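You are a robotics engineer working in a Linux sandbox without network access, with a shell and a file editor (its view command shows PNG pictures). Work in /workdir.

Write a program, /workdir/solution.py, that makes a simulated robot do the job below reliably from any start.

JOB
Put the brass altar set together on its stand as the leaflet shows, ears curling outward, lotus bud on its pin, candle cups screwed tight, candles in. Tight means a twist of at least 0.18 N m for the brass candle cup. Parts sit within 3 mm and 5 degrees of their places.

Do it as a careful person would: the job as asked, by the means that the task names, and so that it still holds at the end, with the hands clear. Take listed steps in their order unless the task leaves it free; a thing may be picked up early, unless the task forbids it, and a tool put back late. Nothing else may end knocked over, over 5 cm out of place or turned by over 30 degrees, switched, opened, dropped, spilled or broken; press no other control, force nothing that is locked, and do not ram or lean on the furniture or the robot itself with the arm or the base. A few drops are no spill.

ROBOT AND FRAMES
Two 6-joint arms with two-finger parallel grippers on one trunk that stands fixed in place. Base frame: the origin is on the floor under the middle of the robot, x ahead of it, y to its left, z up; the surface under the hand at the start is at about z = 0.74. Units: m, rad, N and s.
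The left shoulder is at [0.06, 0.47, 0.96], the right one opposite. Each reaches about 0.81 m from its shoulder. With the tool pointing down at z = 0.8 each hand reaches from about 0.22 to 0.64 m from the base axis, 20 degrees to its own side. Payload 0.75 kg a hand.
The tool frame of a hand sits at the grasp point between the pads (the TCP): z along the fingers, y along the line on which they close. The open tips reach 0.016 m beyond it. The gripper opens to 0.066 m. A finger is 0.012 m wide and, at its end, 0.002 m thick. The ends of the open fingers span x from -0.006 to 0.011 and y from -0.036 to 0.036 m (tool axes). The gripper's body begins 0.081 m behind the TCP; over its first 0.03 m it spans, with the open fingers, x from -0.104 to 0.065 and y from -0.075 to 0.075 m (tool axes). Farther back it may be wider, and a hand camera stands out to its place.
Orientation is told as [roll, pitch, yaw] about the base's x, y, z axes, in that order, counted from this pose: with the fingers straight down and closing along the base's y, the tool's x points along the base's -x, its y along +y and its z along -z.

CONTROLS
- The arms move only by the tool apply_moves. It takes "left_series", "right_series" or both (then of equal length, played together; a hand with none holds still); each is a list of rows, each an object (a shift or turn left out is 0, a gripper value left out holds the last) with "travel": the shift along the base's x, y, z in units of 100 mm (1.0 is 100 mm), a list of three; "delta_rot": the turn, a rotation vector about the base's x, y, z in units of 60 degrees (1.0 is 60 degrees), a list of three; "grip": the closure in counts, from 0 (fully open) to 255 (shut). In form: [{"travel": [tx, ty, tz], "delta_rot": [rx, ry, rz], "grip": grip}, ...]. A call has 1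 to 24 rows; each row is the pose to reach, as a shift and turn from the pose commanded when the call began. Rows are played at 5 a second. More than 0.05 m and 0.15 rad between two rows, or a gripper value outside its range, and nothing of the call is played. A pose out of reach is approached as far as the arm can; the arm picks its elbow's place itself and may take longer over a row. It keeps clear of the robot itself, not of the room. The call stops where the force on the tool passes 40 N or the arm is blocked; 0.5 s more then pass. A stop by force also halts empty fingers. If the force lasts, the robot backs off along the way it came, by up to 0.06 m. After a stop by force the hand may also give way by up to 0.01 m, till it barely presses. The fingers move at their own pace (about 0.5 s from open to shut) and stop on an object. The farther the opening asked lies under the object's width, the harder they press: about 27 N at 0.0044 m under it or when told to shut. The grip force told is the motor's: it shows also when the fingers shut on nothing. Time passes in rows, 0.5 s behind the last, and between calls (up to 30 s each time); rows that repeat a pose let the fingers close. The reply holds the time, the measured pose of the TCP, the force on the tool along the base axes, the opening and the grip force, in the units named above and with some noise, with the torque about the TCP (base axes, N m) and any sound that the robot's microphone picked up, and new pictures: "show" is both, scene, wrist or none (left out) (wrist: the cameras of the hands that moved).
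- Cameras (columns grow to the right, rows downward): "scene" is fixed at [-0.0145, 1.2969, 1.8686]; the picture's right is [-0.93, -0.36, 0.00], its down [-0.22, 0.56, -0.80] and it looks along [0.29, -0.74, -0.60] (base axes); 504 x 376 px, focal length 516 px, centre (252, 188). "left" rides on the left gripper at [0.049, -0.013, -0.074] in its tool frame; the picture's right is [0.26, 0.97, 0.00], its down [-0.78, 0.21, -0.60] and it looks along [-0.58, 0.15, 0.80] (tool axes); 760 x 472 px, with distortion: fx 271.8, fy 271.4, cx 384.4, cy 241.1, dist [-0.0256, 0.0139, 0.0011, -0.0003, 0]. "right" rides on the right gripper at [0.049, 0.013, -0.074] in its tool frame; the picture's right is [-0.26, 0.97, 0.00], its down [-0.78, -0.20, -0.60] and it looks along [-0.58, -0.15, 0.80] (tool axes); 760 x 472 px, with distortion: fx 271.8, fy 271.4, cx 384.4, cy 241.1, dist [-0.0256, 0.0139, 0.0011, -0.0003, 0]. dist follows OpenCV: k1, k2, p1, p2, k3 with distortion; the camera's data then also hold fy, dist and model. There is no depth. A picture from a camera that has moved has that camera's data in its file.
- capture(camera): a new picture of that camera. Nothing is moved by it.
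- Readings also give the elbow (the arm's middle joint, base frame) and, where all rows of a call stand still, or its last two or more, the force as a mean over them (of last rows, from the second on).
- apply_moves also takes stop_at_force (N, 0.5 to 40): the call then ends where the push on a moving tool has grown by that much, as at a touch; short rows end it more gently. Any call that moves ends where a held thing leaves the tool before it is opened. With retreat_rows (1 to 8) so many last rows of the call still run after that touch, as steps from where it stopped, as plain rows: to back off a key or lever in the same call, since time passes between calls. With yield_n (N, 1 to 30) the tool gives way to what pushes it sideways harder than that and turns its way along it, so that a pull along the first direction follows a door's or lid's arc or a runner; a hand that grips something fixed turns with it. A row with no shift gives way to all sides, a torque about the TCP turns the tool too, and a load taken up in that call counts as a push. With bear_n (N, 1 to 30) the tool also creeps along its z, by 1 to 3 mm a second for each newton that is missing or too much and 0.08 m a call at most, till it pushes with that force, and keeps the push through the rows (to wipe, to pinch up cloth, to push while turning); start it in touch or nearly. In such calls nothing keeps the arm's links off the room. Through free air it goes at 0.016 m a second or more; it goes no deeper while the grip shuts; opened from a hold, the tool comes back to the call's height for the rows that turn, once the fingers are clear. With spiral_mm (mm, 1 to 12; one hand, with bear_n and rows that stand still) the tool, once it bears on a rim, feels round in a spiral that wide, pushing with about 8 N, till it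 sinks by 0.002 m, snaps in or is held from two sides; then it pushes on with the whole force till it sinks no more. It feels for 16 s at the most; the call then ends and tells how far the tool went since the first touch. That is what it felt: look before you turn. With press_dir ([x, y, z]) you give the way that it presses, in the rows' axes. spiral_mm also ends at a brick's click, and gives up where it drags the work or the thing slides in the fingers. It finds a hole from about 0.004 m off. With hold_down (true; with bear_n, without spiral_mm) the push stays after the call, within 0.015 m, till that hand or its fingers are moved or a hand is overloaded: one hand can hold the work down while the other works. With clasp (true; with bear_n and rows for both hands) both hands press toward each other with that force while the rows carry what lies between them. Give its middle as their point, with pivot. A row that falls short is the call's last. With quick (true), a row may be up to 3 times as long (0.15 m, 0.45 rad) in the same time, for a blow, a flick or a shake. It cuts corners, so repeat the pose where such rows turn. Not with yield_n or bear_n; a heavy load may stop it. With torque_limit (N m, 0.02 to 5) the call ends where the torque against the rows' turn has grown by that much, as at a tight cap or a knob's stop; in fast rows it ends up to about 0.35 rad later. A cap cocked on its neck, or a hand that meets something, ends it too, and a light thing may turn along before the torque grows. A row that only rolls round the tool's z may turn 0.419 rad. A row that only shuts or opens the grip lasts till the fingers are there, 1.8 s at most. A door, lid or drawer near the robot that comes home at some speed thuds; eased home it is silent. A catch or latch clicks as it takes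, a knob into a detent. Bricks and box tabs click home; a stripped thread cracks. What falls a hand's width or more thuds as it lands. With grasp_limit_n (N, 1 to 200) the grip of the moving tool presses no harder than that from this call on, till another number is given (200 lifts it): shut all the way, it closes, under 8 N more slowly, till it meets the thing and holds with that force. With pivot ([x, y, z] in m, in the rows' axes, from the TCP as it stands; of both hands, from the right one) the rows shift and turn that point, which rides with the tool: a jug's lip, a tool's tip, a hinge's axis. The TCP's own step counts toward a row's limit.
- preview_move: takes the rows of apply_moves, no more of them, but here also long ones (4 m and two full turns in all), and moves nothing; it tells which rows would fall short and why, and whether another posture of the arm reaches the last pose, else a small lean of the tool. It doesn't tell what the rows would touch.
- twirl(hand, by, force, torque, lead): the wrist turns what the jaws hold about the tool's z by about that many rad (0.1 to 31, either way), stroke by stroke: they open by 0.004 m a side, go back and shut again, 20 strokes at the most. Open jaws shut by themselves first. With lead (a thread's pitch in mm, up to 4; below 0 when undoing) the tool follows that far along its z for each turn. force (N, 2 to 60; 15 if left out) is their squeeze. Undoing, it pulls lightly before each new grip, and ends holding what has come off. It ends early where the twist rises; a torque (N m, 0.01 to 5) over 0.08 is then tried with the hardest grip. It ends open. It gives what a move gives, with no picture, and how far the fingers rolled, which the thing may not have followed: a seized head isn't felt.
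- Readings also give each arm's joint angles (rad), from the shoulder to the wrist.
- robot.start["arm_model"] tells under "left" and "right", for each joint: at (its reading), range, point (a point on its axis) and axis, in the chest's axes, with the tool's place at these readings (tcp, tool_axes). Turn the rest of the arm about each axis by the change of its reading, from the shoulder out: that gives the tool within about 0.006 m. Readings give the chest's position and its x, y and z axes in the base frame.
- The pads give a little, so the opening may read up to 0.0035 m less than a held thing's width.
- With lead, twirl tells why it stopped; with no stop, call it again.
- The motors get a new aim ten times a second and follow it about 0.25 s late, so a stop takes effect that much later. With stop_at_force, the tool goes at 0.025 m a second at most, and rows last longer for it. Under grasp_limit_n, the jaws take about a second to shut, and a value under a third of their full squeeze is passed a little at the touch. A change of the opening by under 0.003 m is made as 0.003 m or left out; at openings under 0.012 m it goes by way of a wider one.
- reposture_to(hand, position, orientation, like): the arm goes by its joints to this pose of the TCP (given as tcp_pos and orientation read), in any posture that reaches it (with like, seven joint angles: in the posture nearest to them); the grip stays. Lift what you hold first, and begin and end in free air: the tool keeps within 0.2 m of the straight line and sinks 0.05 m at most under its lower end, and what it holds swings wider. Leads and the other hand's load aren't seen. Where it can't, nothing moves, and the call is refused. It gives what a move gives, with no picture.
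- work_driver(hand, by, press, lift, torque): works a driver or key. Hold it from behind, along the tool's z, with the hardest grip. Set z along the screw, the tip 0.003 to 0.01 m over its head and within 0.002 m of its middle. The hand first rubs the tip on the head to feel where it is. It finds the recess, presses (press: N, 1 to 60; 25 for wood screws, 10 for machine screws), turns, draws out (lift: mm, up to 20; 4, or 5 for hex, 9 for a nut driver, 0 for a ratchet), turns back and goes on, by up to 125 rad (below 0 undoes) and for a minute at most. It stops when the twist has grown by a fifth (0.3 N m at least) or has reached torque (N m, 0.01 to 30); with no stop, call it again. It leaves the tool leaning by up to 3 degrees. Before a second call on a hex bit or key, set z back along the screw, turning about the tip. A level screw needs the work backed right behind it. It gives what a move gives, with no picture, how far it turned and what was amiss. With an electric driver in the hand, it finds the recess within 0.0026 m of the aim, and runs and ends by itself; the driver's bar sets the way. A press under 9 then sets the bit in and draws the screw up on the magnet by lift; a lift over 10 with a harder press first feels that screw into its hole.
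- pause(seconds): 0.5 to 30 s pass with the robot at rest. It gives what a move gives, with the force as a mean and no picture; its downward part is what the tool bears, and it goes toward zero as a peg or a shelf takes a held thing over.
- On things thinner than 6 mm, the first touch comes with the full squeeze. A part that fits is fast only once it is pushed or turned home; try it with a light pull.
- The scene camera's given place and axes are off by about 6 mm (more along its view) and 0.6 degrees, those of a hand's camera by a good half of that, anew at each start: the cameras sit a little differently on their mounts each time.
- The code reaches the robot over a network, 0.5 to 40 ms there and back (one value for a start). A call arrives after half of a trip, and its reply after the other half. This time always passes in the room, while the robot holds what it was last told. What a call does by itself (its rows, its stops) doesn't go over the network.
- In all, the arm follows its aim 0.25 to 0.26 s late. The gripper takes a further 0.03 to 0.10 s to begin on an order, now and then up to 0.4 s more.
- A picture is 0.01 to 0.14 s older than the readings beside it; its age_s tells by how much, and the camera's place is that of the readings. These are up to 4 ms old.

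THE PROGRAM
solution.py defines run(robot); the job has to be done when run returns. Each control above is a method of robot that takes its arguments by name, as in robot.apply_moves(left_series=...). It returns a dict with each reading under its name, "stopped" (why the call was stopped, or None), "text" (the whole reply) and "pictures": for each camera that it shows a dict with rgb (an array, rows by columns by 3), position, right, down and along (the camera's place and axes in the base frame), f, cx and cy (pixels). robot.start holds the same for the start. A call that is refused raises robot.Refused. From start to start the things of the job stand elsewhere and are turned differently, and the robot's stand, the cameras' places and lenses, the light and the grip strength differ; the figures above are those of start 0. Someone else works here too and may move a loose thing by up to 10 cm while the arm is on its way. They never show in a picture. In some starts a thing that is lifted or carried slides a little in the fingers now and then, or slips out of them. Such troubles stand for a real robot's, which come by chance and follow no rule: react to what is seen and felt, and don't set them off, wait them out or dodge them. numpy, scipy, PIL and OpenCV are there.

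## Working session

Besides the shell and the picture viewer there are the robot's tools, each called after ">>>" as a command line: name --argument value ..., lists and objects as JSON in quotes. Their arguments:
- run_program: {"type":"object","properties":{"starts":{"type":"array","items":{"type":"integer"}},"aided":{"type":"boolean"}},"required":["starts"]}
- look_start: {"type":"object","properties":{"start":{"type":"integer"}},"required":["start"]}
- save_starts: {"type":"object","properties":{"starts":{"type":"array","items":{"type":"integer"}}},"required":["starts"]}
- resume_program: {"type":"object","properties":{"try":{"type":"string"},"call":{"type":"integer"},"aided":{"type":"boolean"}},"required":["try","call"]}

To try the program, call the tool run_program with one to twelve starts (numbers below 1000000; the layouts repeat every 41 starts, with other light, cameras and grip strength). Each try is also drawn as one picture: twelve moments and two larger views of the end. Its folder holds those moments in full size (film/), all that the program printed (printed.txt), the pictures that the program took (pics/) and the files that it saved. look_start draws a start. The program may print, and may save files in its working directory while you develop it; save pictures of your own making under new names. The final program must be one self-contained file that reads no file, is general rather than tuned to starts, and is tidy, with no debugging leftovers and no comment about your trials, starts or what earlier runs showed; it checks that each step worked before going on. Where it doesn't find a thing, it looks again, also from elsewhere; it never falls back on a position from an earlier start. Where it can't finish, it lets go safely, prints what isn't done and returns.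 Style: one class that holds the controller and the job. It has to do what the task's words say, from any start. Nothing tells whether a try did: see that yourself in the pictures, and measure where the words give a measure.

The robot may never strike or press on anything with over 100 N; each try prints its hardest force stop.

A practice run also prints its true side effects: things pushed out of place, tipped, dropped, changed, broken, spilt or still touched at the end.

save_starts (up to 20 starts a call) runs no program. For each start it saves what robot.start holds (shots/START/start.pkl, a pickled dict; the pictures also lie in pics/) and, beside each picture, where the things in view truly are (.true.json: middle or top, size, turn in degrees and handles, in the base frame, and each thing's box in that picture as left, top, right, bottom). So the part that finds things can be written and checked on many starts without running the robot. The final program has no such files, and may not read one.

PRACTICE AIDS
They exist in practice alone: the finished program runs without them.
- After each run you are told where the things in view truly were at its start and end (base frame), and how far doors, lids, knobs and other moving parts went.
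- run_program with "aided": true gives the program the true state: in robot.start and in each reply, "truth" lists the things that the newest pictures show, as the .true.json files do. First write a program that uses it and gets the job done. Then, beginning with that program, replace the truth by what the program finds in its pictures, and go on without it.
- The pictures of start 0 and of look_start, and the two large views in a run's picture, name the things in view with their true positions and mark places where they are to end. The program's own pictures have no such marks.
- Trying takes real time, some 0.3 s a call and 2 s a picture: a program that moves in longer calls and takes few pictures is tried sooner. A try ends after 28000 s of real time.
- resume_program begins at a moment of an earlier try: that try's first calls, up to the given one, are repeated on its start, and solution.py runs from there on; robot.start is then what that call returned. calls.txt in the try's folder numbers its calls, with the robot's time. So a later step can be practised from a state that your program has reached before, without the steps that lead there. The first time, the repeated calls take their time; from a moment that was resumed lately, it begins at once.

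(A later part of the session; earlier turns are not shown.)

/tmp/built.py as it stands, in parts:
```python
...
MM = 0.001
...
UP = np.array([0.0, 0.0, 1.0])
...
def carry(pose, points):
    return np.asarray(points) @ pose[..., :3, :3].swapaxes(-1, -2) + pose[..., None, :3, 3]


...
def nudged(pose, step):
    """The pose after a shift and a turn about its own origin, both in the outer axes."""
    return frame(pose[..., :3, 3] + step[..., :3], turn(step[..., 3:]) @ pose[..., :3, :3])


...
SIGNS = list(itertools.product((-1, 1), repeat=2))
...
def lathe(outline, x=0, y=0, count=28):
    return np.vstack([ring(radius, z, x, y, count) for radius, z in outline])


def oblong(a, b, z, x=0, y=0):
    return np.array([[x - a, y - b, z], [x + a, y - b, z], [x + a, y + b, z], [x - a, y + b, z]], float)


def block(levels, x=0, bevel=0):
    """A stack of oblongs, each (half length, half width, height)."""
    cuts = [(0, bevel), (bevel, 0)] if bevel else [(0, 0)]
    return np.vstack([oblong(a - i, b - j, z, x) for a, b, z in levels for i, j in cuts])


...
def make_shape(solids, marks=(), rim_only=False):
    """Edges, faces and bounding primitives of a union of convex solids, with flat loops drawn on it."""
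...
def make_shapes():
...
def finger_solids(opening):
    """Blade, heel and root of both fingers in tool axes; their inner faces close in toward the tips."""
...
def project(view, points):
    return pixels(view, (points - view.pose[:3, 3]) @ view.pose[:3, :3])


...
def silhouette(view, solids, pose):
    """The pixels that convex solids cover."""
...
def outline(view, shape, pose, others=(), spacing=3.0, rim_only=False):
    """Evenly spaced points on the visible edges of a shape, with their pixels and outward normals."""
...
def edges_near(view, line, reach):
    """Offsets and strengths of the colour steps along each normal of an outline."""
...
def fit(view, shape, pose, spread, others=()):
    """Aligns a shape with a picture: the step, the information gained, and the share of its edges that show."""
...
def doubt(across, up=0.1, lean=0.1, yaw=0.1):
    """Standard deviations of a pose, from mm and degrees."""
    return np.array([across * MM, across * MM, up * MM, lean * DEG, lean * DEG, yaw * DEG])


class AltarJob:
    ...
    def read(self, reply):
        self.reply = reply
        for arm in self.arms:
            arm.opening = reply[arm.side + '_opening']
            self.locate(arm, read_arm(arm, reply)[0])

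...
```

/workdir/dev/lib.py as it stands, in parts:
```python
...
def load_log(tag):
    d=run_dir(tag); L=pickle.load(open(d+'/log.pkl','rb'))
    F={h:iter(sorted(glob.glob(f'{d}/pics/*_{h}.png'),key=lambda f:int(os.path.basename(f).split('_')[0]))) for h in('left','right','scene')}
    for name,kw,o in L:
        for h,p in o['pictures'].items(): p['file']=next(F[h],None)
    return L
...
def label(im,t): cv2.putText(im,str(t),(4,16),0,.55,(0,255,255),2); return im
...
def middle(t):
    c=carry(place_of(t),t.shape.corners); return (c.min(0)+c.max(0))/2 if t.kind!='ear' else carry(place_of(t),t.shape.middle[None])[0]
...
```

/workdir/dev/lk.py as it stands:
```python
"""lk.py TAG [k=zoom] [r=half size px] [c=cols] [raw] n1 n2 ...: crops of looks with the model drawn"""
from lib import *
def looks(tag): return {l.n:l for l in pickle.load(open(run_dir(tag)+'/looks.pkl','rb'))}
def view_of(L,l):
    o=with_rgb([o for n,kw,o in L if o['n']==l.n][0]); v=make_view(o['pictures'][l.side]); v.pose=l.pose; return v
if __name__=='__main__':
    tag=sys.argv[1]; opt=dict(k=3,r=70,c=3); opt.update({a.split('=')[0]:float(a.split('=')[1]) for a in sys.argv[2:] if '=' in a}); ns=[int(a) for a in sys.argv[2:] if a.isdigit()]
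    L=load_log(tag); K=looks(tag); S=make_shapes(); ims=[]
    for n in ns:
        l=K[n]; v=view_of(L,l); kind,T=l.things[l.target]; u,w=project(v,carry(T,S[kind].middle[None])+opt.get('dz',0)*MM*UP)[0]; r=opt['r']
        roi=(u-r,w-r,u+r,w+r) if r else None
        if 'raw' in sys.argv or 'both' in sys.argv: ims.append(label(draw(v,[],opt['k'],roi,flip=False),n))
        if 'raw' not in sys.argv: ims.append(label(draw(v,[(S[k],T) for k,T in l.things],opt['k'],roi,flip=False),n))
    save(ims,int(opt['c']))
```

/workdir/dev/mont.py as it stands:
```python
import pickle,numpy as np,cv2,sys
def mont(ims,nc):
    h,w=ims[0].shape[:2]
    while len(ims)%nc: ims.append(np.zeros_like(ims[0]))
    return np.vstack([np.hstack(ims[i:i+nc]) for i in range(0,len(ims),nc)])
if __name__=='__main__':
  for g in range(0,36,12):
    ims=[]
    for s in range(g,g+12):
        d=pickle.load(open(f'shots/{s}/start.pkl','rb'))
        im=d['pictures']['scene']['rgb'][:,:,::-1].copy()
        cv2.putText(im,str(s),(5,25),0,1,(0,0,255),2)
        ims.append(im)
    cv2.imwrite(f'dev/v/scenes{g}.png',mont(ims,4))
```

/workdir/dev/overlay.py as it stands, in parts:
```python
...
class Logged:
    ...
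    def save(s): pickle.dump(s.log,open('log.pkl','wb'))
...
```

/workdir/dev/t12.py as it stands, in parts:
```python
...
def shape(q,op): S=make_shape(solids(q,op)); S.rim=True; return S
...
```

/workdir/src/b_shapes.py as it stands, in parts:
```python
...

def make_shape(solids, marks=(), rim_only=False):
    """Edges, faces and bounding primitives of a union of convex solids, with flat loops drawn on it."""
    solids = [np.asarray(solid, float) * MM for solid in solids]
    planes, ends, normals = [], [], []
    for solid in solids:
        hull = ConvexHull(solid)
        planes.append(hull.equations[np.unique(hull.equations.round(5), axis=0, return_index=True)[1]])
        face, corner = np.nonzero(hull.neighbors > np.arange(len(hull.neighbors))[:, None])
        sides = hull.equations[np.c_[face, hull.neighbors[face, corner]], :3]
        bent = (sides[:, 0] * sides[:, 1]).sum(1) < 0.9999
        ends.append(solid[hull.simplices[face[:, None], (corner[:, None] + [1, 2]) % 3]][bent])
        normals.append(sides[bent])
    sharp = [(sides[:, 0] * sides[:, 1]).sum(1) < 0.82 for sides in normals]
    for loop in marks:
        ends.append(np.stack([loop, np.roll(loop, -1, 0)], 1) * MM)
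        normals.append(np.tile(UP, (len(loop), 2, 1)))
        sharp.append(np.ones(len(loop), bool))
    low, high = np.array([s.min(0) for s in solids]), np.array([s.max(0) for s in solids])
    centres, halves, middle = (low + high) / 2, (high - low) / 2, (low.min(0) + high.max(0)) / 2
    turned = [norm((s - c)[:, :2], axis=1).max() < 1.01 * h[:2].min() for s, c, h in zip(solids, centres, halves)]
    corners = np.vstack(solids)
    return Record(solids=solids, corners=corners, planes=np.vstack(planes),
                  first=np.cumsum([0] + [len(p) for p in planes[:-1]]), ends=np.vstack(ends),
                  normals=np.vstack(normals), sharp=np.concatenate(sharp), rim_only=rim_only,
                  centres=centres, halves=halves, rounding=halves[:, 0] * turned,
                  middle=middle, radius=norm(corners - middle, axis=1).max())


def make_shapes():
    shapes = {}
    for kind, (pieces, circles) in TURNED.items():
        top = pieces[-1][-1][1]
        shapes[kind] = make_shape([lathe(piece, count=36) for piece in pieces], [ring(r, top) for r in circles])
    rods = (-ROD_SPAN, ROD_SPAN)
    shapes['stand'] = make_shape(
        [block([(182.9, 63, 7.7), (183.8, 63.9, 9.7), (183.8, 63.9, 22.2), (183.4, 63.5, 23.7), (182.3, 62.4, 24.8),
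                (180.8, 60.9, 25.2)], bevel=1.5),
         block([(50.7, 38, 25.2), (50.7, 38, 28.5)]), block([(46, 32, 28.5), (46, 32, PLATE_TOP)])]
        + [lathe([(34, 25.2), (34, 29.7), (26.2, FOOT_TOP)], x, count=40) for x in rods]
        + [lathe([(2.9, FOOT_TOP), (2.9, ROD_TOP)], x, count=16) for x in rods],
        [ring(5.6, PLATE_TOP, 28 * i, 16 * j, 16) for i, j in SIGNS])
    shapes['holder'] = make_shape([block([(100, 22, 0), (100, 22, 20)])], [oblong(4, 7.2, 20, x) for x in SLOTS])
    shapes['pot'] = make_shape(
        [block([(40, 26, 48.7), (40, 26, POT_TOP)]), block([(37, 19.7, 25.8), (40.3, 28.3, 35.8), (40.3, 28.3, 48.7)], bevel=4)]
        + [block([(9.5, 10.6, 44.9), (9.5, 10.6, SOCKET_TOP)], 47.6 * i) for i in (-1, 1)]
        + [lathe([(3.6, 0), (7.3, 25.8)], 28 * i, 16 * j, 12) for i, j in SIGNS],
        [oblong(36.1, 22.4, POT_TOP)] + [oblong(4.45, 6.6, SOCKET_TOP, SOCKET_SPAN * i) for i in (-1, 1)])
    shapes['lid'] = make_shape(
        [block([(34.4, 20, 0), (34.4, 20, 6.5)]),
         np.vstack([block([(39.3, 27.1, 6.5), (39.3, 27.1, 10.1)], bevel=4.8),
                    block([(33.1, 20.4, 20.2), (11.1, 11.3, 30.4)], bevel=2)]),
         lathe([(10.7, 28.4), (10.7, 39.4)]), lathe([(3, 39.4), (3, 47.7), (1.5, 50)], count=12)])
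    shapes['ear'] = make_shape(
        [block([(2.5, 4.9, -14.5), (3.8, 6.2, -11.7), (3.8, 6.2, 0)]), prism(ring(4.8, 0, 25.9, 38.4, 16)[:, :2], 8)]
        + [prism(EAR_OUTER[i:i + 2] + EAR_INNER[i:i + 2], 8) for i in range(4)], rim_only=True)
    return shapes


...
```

>>> resume_program --try "014_start1" --call 35 --aided true

```text
start 1: the program ran to its end; ended at 224 s after 158 calls; force stops 0; side effects: none; picture: runs/022_start1/film.png
truly, at the start (base frame, m): brass bell piece middle [0.553, 0.244, 0.755], turned -31.0 degrees; brass vase piece middle [0.395, -0.309, 0.763], turned -50.0 degrees; brass drip pan middle [0.462, 0.276, 0.747], turned 14.0 degrees; brass neck piece middle [0.588, -0.033, 0.752], turned -19.0 degrees; red altar candle middle [0.245, -0.249, 0.775], turned -84.0 degrees; brass censer ear middle [0.283, -0.175, 0.748], turned -76.0 degrees; brass bell piece middle [0.575, -0.406, 0.755], turned 80.0 degrees; brass vase piece middle [0.4, 0.201, 0.763], turned -72.0 degrees; brass drip pan middle [0.492, -0.437, 0.747], turned 70.0 degrees; brass neck piece middle [0.35, -0.133, 0.752], turned 5.0 degrees; red altar candle middle [0.249, -0.293, 0.775], turned -84.0 degrees; brass censer ear middle [0.262, -0.412, 0.774], turned -84.0 degrees; brass censer pot middle [0.295, 0.257, 0.777], turned -76.0 degrees; brass censer lid middle [0.342, -0.045, 0.765], turned 0.0 degrees; brass lotus bud middle [0.592, -0.153, 0.758], turned 1.0 degrees; brass candle cup middle [0.316, 0.063, 0.757], turned -166.0 degrees
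truly, at the end (base frame, m): brass bell piece middle [0.553, 0.244, 0.755], turned -31.0 degrees; brass vase piece middle [0.395, -0.309, 0.763], turned -50.0 degrees; brass drip pan middle [0.462, 0.276, 0.747], turned 14.0 degrees; brass neck piece middle [0.588, -0.033, 0.752], turned -19.0 degrees; red altar candle middle [0.245, -0.249, 0.775], turned -84.0 degrees; brass censer ear middle [0.283, -0.175, 0.748], turned -76.0 degrees; brass bell piece middle [0.575, -0.406, 0.755], turned 80.0 degrees; brass vase piece middle [0.4, 0.201, 0.763], turned -72.0 degrees; brass drip pan middle [0.492, -0.437, 0.747], turned 70.0 degrees; brass neck piece middle [0.35, -0.133, 0.752], turned 5.0 degrees; red altar candle middle [0.249, -0.293, 0.775], turned -84.0 degrees; brass censer ear middle [0.262, -0.412, 0.774], turned -84.0 degrees; brass censer pot middle [0.295, 0.257, 0.777], turned -76.0 degrees; brass censer lid middle [0.342, -0.045, 0.765], turned 0.0 degrees; brass lotus bud middle [0.592, -0.153, 0.758], turned 1.0 degrees; brass candle cup middle [0.316, 0.063, 0.757], turned -166.0 degrees
and  | at [ 251.3 -403.1   20. ] lean 0.7 true [ 262. -412.] z[ 4. 64.] tilt 3 yaw -84.0 
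  look #134 ear sup 0.66 n64 sur 1.2 step [ 0.2  0.3  0.2 -0.4  0.1  0.3] | stand  | at [ 251.3 -403.    20. ] lean 0.5 true [ 262. -412.] z[ 4. 64.] tilt 3 yaw -84.0 bad ear:0.32 pan:0.30
  look #137 ear sup 0.73 n92 sur 0.9 step [ 0.1  0.1 -0.3 -0.2 -0.4  0.3] | stand  | at [ 251.4 -403.    19.9] lean 0.2 true [ 262. -412.] z[ 4. 64.] tilt 3 yaw -84.0 
  look #143 ear sup 0.65 n104 sur 1.8 step [ 0.3  0.5  0.2  0.1  0.7 -0.2] | stand  | at [ 251.4 -402.8   20. ] lean 0.5 true [ 262. -412.] z[ 4. 64.] tilt 3 yaw -84.0 
  look #149 ear sup 0.41 n92 sur 1.7 step [-0.3 -0.  -0.3  0.1 -0.3 -0.6] | stand 0.00 0.0 | at [ 251.4 -402.8   19.9] lean 0.5 true [ 262. -412.] z[ 4. 64.] tilt 3 yaw -84.0 
  look #152 ear sup 0.54 n98 sur 2.1 step [-0.2 -0.3  0.3  0.2 -0.9  0.7] | stand 0.00 0.0 | at [ 251.4 -402.9   20. ] lean 0.5 true [ 262. -412.] z[ 4. 64.] tilt 3 yaw -84.0 
  look #164 pot sup 0.47 n656 sur 3.1 step [-0.4 -0.7  2.  -0.7  0.4  0.2] | stand 0.00 0.0 | at [294.2 255.2   0. ] lean 0.0 true [295. 257.] z[ 0. 74.] tilt 0 yaw -76.0 
  look #167 pot sup 0.46 n608 sur 1.4 step [ 0.3  0.8  0.2  0.1 -0.1 -0.2] | stand 0.00 0.0 | at [294.3 255.2   0. ] lean 0.0 true [295. 257.] z[ 0. 74.] tilt 0 yaw -76.0 
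  look #171 pot sup 0.34 n557 sur 3.2 step [ 2.4 -0.1 -0.3  0.2 -0.4 -0.2] | stand  | at [294.3 255.2   0. ] lean 0.0 true [294. 257.] z[ 0. 74.] tilt 0 yaw -76.0 bad cup:0.34
  look #176 pot sup 0.60 n708 sur 2.2 step [ 0.6  0.   0.8  0.4 -0.   0.1] | stand  | at [294.3 255.3   0. ] lean 0.0 true [294. 257.] z[ 0. 74.] tilt 0 yaw -76.0 
  look #181 pot sup 0.46 n582 sur 3.6 step [-0.7 -1.1 -0.6 -0.1  0.8  0.1] | stand  | at [294.2 255.2   0. ] lean 0.1 true [294. 257.] z[ 0. 74.] tilt 0 yaw -76.0 
  look #184 pot sup 0.43 n580 sur 3.5 step [ 0.3 -1.5 -0.8  0.6  0.1  0.1] | stand  | at [294.1 255.2  -0. ] lean 0.1 true [294. 257.] z[ 0. 74.] tilt 0 yaw -76.0 
  look #187 pot sup 0.43 n444 sur 1.9 step [-0.8  0.5  0.5  0.   0.2 -0.1] | stand  | at [294.  255.2  -0. ] lean 0.1 true [294. 257.] z[ 0. 74.] tilt 0 yaw -76.0 bad cup:0.29
  look #190 pot sup 0.40 n586 sur 2.8 step [ 0.4 -0.4  0.5 -0.1  0.6 -0.1] | stand 0.00 0.0 | at [294.1 255.   -0. ] lean 0.1 true [295. 257.] z[ 0. 74.] tilt 0 yaw -76.0 
  look #193 pot sup 0.42 n364 sur 2.5 step [ 0.5  0.2 -1.   0.1 -0.1 -0.3] | stand 0.00 0.0 | at [294.2 255.   -0. ] lean 0.1 true [295. 257.] z[ 0. 74.] tilt 0 yaw -76.0
```

```bash
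cd /workdir && grep look runs/022_start1/printed.txt | awk '{print $2,$3,$5}' | tr '\n' ';'; cd dev && python3 lk.py 022_start1 k=1.9 r=135 c=3 raw 164 167 171 176 181 184 187 190 193 && echo ok
```

```text
#41 ear 0.53;#44 ear 0.54;#48 ear 0.34;#53 ear 0.51;#57 ear 0.47;#61 ear 0.73;#69 bud 0.58;#73 bud 0.59;#76 bud 0.58;#83 bud 0.44;#91 lid 0.45;#94 lid 0.43;#97 lid 0.56;#101 lid 0.45;#105 lid 0.33;#109 lid 0.39;#114 lid 0.40;#118 lid 0.41;#121 lid 0.57;#129 ear 0.68;#134 ear 0.66;#137 ear 0.73;#143 ear 0.65;#149 ear 0.41;#152 ear 0.54;#164 pot 0.47;#167 pot 0.46;#171 pot 0.34;#176 pot 0.60;#181 pot 0.46;#184 pot 0.43;#187 pot 0.43;#190 pot 0.40;#193 pot 0.42;ok
```

View /workdir/dev/v/a.png

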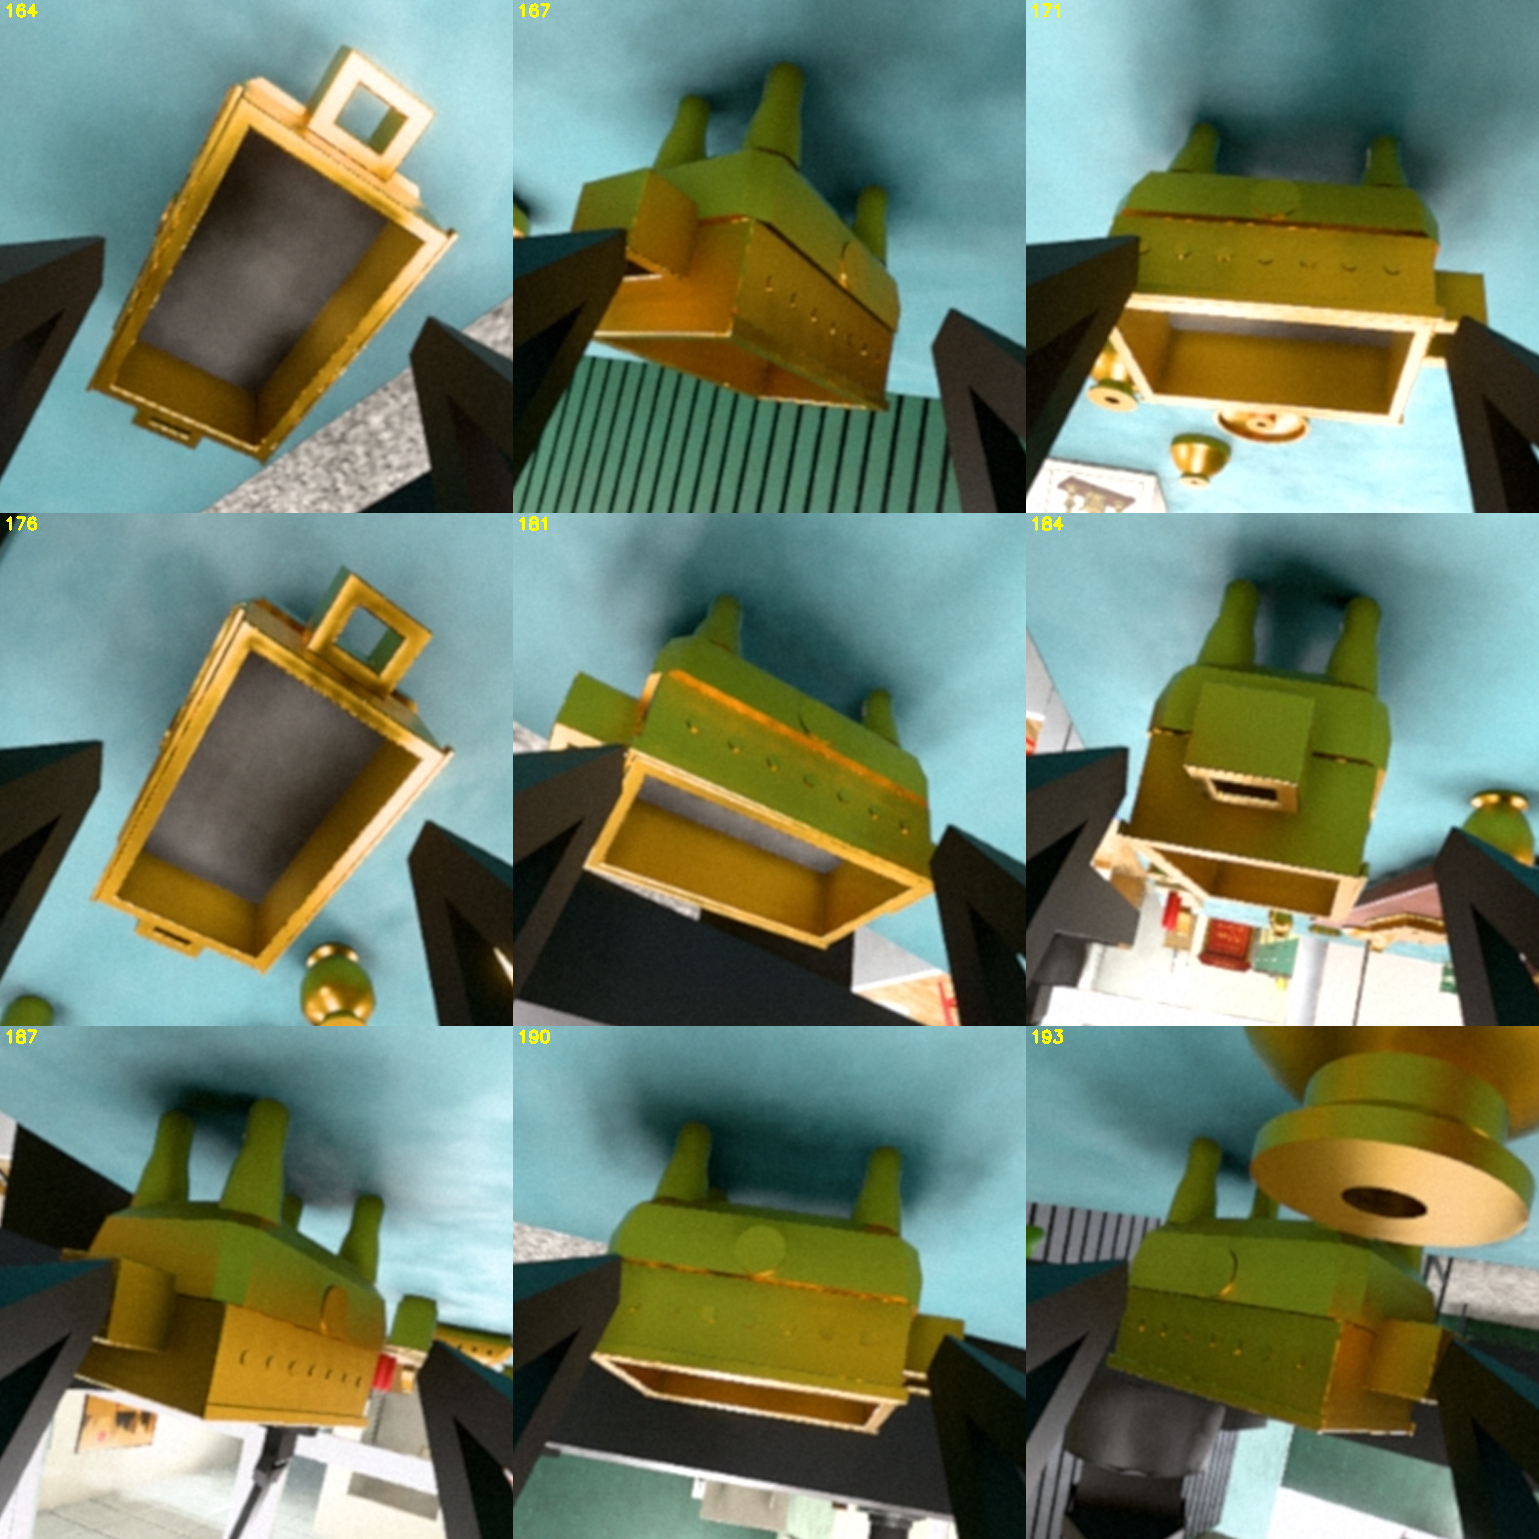

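```bash
cd /workdir/dev && cat > tune.py <<'E'
from lk import *
def gather(kind,tags):
    V=[]
    for tag,ns in tags:
        L=load_log(tag); K=looks(tag); S=make_shapes()
        for n,l in K.items():
            if l.things[l.target][0]==kind and (ns is None or n in ns):
                v=view_of(L,l); cov=silhouette(v,[s*MM for s in finger_solids(l.opening)],l.tool); v.free=cv2.erode(1-cov,np.ones((7,7)),borderValue=0).astype(np.float32)
                v.T=v.T0=l.things[l.target][1]; v.n=n; v.others=[(S[k],T) for i,(k,T) in enumerate(l.things) if i!=l.target and norm(T[:3,3]-v.T[:3,3])<.2]; V.append(v)
    return V
def score(V,shape,w):
    tot=cnt=0
    for v in V:
        line=outline(v,shape,v.T,v.others,2.5)
        if len(line.points)<8: continue
        off,st=edges_near(v,line,3); e=(st*np.exp(-.5*(off/w)**2)).max(1); tot+=e.sum(); cnt+=len(e)
    return (tot-.25*cnt)/1000
def refit(V,shape,sd=doubt(.8,.8,.4,.4)):
    out=[]
    for v in V:
        f=fit(v,shape,v.T0,np.diag(sd**2),v.others); v.T=nudged(v.T0,f.step); out.append(f.support)
    return np.array(out)
def tune(V,make,P,fixed=(),steps=(.8,.8,.4,.4,.2,.2)):
    P=dict(P); print(refit(V,make(Record(**P))))
    for st in steps:
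        w=max(.8,st*2); best=score(V,make(Record(**P)),w)
        for k in P:
            if k in fixed: continue
            for d in (st,-st):
                moved=False
                for _ in range(4):
                    Q=dict(P,**{k:P[k]+d})
                    try: s=score(V,make(Record(**Q)),w)
                    except Exception: break
                    if s>best+2e-4: best,P,moved=s,Q,True
                    else: break
                if moved: break
        print(st,round(best,3),refit(V,make(Record(**P))),flush=True)
    print({k:round(float(x),1) for k,x in P.items()}); return P
def show(V,shape,k=2,r=135,c=3):
    ims=[]
    for v in V:
        u,w=project(v,carry(v.T,shape.middle[None]))[0]
        im=cv2.resize(v.rgb[:,:,::-1].copy(),None,fx=k,fy=k,interpolation=cv2.INTER_CUBIC)
        for a,b in (outline(v,shape,v.T,v.others,spacing=2.5).spots+.5)*k-.5: cv2.circle(im,(int(round(a)),int(round(b))),1,(255,0,255),-1)
        im=cv2.copyMakeBorder(im,*[2000]*4,cv2.BORDER_CONSTANT); x,y=int((u-r)*k)+2000,int((w-r)*k)+2000
        ims.append(label(im[y:y+int(2*r*k),x:x+int(2*r*k)].copy(),v.n))
    save(ims,c)
E
cat > t29.py <<'E'
from tune import *
V=gather('pot',[('022_start1',None),('021_start1',None)])
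def make(p):
    return make_shape([block([(p.a,p.b,p.z0-1),(p.a,p.b,74)]), block([(p.a3,p.b3,p.z3),(p.a4,p.b4,p.z4),(p.a5,p.b5,p.z0)],bevel=p.bev)]
      +[block([(p.la,p.lw,p.l0),(p.la,p.lw,p.l1)])+[0,i*p.ly,0] for i in(-1,1)]
      +[block([(p.sx-47,p.sy,p.s0),(p.sx-47,p.sy,p.s1)],47*i) for i in(-1,1)]
      +[lathe(o,p.fx*i,p.fy*j,12) for i,j in SIGNS for o in ([(p.r0,0),(p.r1,p.z6)],[(p.r1,p.z6),(p.r2,p.z7),(p.r3,p.z3)])],
      [oblong(p.ia,p.ib,74)]+[oblong(p.ha,p.hb,p.s1,p.hx*i) for i in(-1,1)])
P=dict(a=40,b=26,z0=49.5,a3=35,b3=21,z3=26,a4=41,b4=28,z4=39,a5=40,b5=27.5,bev=4,la=41,lw=1,ly=26.5,l0=70.5,l1=73.8,sx=57,sy=10.6,s0=45,s1=62,fx=28,fy=16,r0=4,r1=4.4,z6=9,r2=6.6,z7=20,r3=6.8,ia=36.1,ib=22.4,ha=4.45,hb=6.6,hx=48.5)
P=tune(V,make,P); show([V[i] for i in(0,1,4,5,6,7)],make(Record(**P)))
E
time python3 t29.py
```

```text
[0.49 0.49 0.32 0.58 0.29 0.41 0.46 0.46 0.42 0.41]
0.8 2.27 [0.51 0.48 0.43 0.61 0.42 0.42 0.44 0.47 0.46 0.43]
0.8 2.426 [0.46 0.47 0.51 0.54 0.47 0.43 0.44 0.45 0.46 0.49]
0.4 1.485 [0.46 0.45 0.52 0.56 0.5  0.44 0.46 0.46 0.49 0.52]
0.4 1.528 [0.49 0.47 0.47 0.58 0.49 0.4  0.45 0.49 0.49 0.49]
0.2 1.542 [0.48 0.49 0.47 0.58 0.5  0.41 0.46 0.48 0.49 0.5 ]
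0.2 1.563 [0.48 0.5  0.46 0.58 0.51 0.41 0.47 0.48 0.49 0.5 ]
{'a': 40.0, 'b': 27.2, 'z0': 48.1, 'a3': 35.2, 'b3': 22.0, 'z3': 25.8, 'a4': 40.8, 'b4': 28.0, 'z4': 38.6, 'a5': 40.0, 'b5': 27.9, 'bev': 3.6, 'la': 41.0, 'lw': 1.0, 'ly': 26.5, 'l0': 71.3, 'l1': 73.8, 'sx': 56.8, 'sy': 10.8, 's0': 45.2, 's1': 62.0, 'fx': 28.0, 'fy': 16.0, 'r0': 3.6, 'r1': 4.4, 'z6': 10.2, 'r2': 6.6, 'z7': 21.8, 'r3': 7.2, 'ia': 36.1, 'ib': 21.6, 'ha': 4.5, 'hb': 6.4, 'hx': 48.7}
real	0m26.188s
user	0m51.230s
sys	0m0.296s
```

View /workdir/dev/v/a.png

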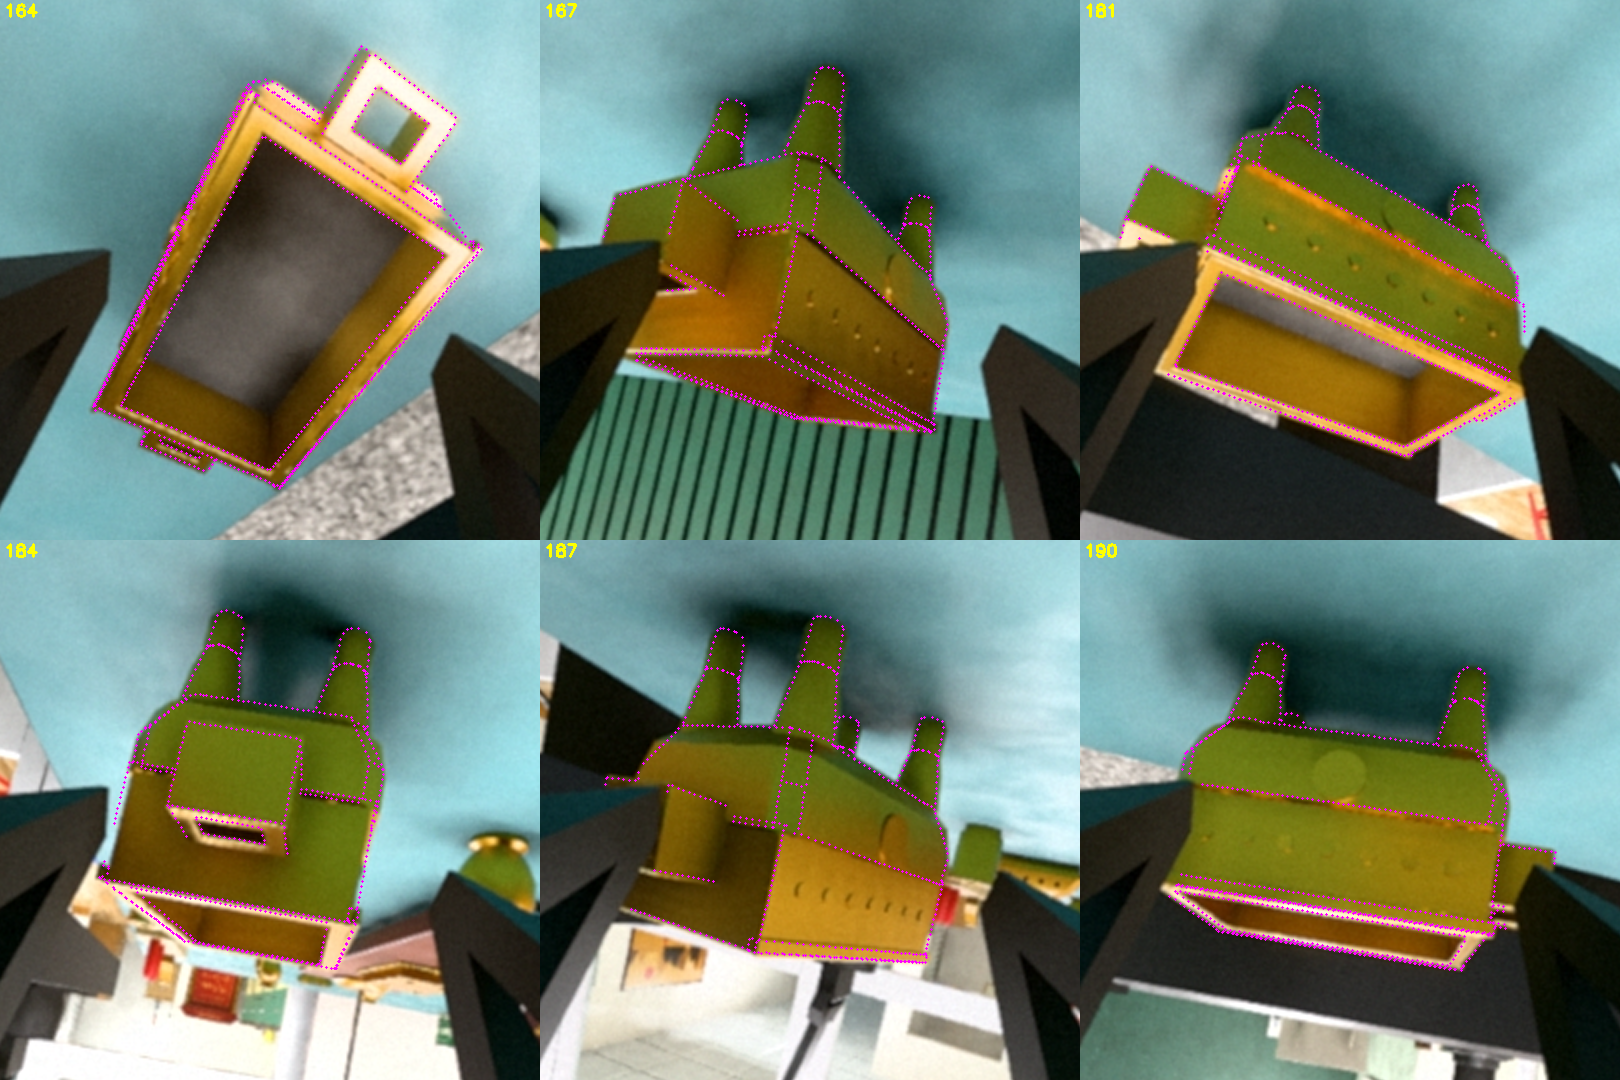

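```bash
cd /workdir && cp src/b_shapes.py /tmp/b_old.py && python3 - <<'E'
p='src/b_shapes.py'; s=open(p).read()
old=s[s.index("def make_shape("):s.index("def make_shapes(")]
new='''def make_shape(solids, marks=(), rim_only=False):
    """Edges, faces and bounding primitives of a union of convex solids, with flat loops drawn on it."""
    solids = [np.asarray(solid, float) * MM for solid in solids]
    hulls = [ConvexHull(solid) for solid in solids]
    planes = [hull.equations[np.unique(hull.equations.round(5), axis=0, return_index=True)[1]] for hull in hulls]
    ends, normals = [], []
    for solid, hull in zip(solids, hulls):
        face, corner = np.nonzero(hull.neighbors > np.arange(len(hull.neighbors))[:, None])
        pairs = solid[hull.simplices[face[:, None], (corner[:, None] + [1, 2]) % 3]]
        sides = hull.equations[np.c_[face, hull.neighbors[face, corner]], :3]
        probes = pairs.mean(1, keepdims=True) + (0.4 * sides - 0.3 * sides[:, ::-1]) * MM
        buried = np.any([(probes @ plane[:, :3].T + plane[:, 3]).max(-1) < 0 for plane in planes], (0, 2))
        keep = ((sides[:, 0] * sides[:, 1]).sum(1) < 0.9999) & ~buried
        ends.append(pairs[keep])
        normals.append(sides[keep])
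    sharp = [(sides[:, 0] * sides[:, 1]).sum(1) < SHARP for sides in normals]
    for loop in marks:
        ends.append(np.stack([loop, np.roll(loop, -1, 0)], 1) * MM)
        normals.append(np.tile(UP, (len(loop), 2, 1)))
        sharp.append(np.ones(len(loop), bool))
'''+old[old.index("    low, high = np.array"):]
s=s.replace(old,new).replace("SIGNS = ","SHARP = 0.65\nSIGNS = ")
open(p,'w').write(s)
E
cd dev && cat > t30.py <<'E'
from tune import *
import lib
G={k:gather(k,[(t,None) for t in('014_start1','021_start1','022_start1')]) for k in('bell','vase','pan','neck','cup','bud','lid','ear','pot')}
new=make_shapes
def old():
    d=dict(vars(lib)); exec(open('/tmp/b_old.py').read(),d); return d['make_shapes']()
def sh(x):
    lib.SHARP=x; return lib.make_shapes()
for name,S in(('old',old()),('.82',sh(.82)),('.65',sh(.65))):
    print(name,' '.join('%s %.2f/%.2f'%(k,np.mean(r),np.min(r)) for k,V in G.items() for r in [refit(V,S[k])]))
E
python3 t30.py
```

```text
old bell 0.50/0.46 vase 0.48/0.39 pan 0.49/0.39 neck 0.49/0.40 cup 0.55/0.43 bud 0.61/0.58 lid 0.45/0.34 ear 0.59/0.42 pot 0.44/0.33
.82 bell 0.50/0.46 vase 0.48/0.40 pan 0.49/0.39 neck 0.49/0.40 cup 0.57/0.41 bud 0.60/0.58 lid 0.45/0.35 ear 0.60/0.43 pot 0.43/0.34
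.65 bell 0.50/0.46 vase 0.52/0.44 pan 0.49/0.39 neck 0.53/0.38 cup 0.57/0.41 bud 0.65/0.62 lid 0.51/0.37 ear 0.60/0.43 pot 0.48/0.35
```

```bash
cd /workdir/dev && cat > t29.py <<'E'
from tune import *
V=gather('pot',[('022_start1',None),('021_start1',None)])
def octo(a,b,z,c,d): return np.vstack([oblong(a-c,b,z),oblong(a,b-d,z)])
def make(p):
    return make_shape([block([(p.a,p.b,p.z0-1),(p.a,p.b,74)]), np.vstack([octo(p.a3,p.b3,p.z3,p.c3,p.d3),octo(p.a4,p.b4,p.z4,p.c,p.d),octo(p.a5,p.b5,p.z0,p.c,p.d)])]
      +[block([(p.la,p.lw,p.l0),(p.la,p.lw,p.l1)])+[0,i*p.ly,0] for i in(-1,1)]
      +[block([(p.sx-47,p.sy,p.s0),(p.sx-47,p.sy,p.s1)],47*i) for i in(-1,1)]
      +[lathe(o,p.fx*i,p.fy*j,12) for i,j in SIGNS for o in ([(p.r0,0),(p.r1,p.z6)],[(p.r1,p.z6),(p.r2,p.z7),(p.r3,p.z3)])],
      [oblong(p.ia,p.ib,74)]+[oblong(p.ha,p.hb,p.s1,p.hx*i) for i in(-1,1)])
P=dict(a=40,b=26,z0=48.5,a3=36,b3=22,z3=26,a4=42.5,b4=28,z4=36,a5=41.5,b5=27.5,c=6,d=6,c3=4,d3=4,la=41,lw=1,ly=26.5,l0=71,l1=73.8,sx=57,sy=10.7,s0=45,s1=62,fx=28,fy=16,r0=3.6,r1=4.4,z6=10,r2=6.6,z7=21.5,r3=7,ia=36.1,ib=22,ha=4.45,hb=6.5,hx=48.5)
P=tune(V,make,P,fixed=('a','b')); show([V[i] for i in(0,1,4,5,6,7)],make(Record(**P)))
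E
python3 t29.py | tail -2; cp v/a.png v/b.png; python3 lk.py 022_start1 k=2.2 r=100 c=3 raw 91 94 97 101 105 109 114 118 121
```

```text
0.2 1.464 [0.54 0.57 0.5  0.62 0.54 0.49 0.58 0.53 0.53 0.53]
{'a': 40.0, 'b': 26.0, 'z0': 48.1, 'a3': 35.2, 'b3': 22.0, 'z3': 25.8, 'a4': 41.5, 'b4': 28.0, 'z4': 37.6, 'a5': 42.1, 'b5': 27.9, 'c': 5.6, 'd': 6.0, 'c3': 3.0, 'd3': 4.2, 'la': 41.0, 'lw': 0.6, 'ly': 26.5, 'l0': 71.0, 'l1': 73.8, 'sx': 56.8, 'sy': 10.7, 's0': 45.0, 's1': 62.0, 'fx': 28.2, 'fy': 16.0, 'r0': 3.6, 'r1': 4.4, 'z6': 9.6, 'r2': 6.6, 'z7': 21.5, 'r3': 7.4, 'ia': 36.1, 'ib': 21.6, 'ha': 4.5, 'hb': 6.3, 'hx': 48.7}
```

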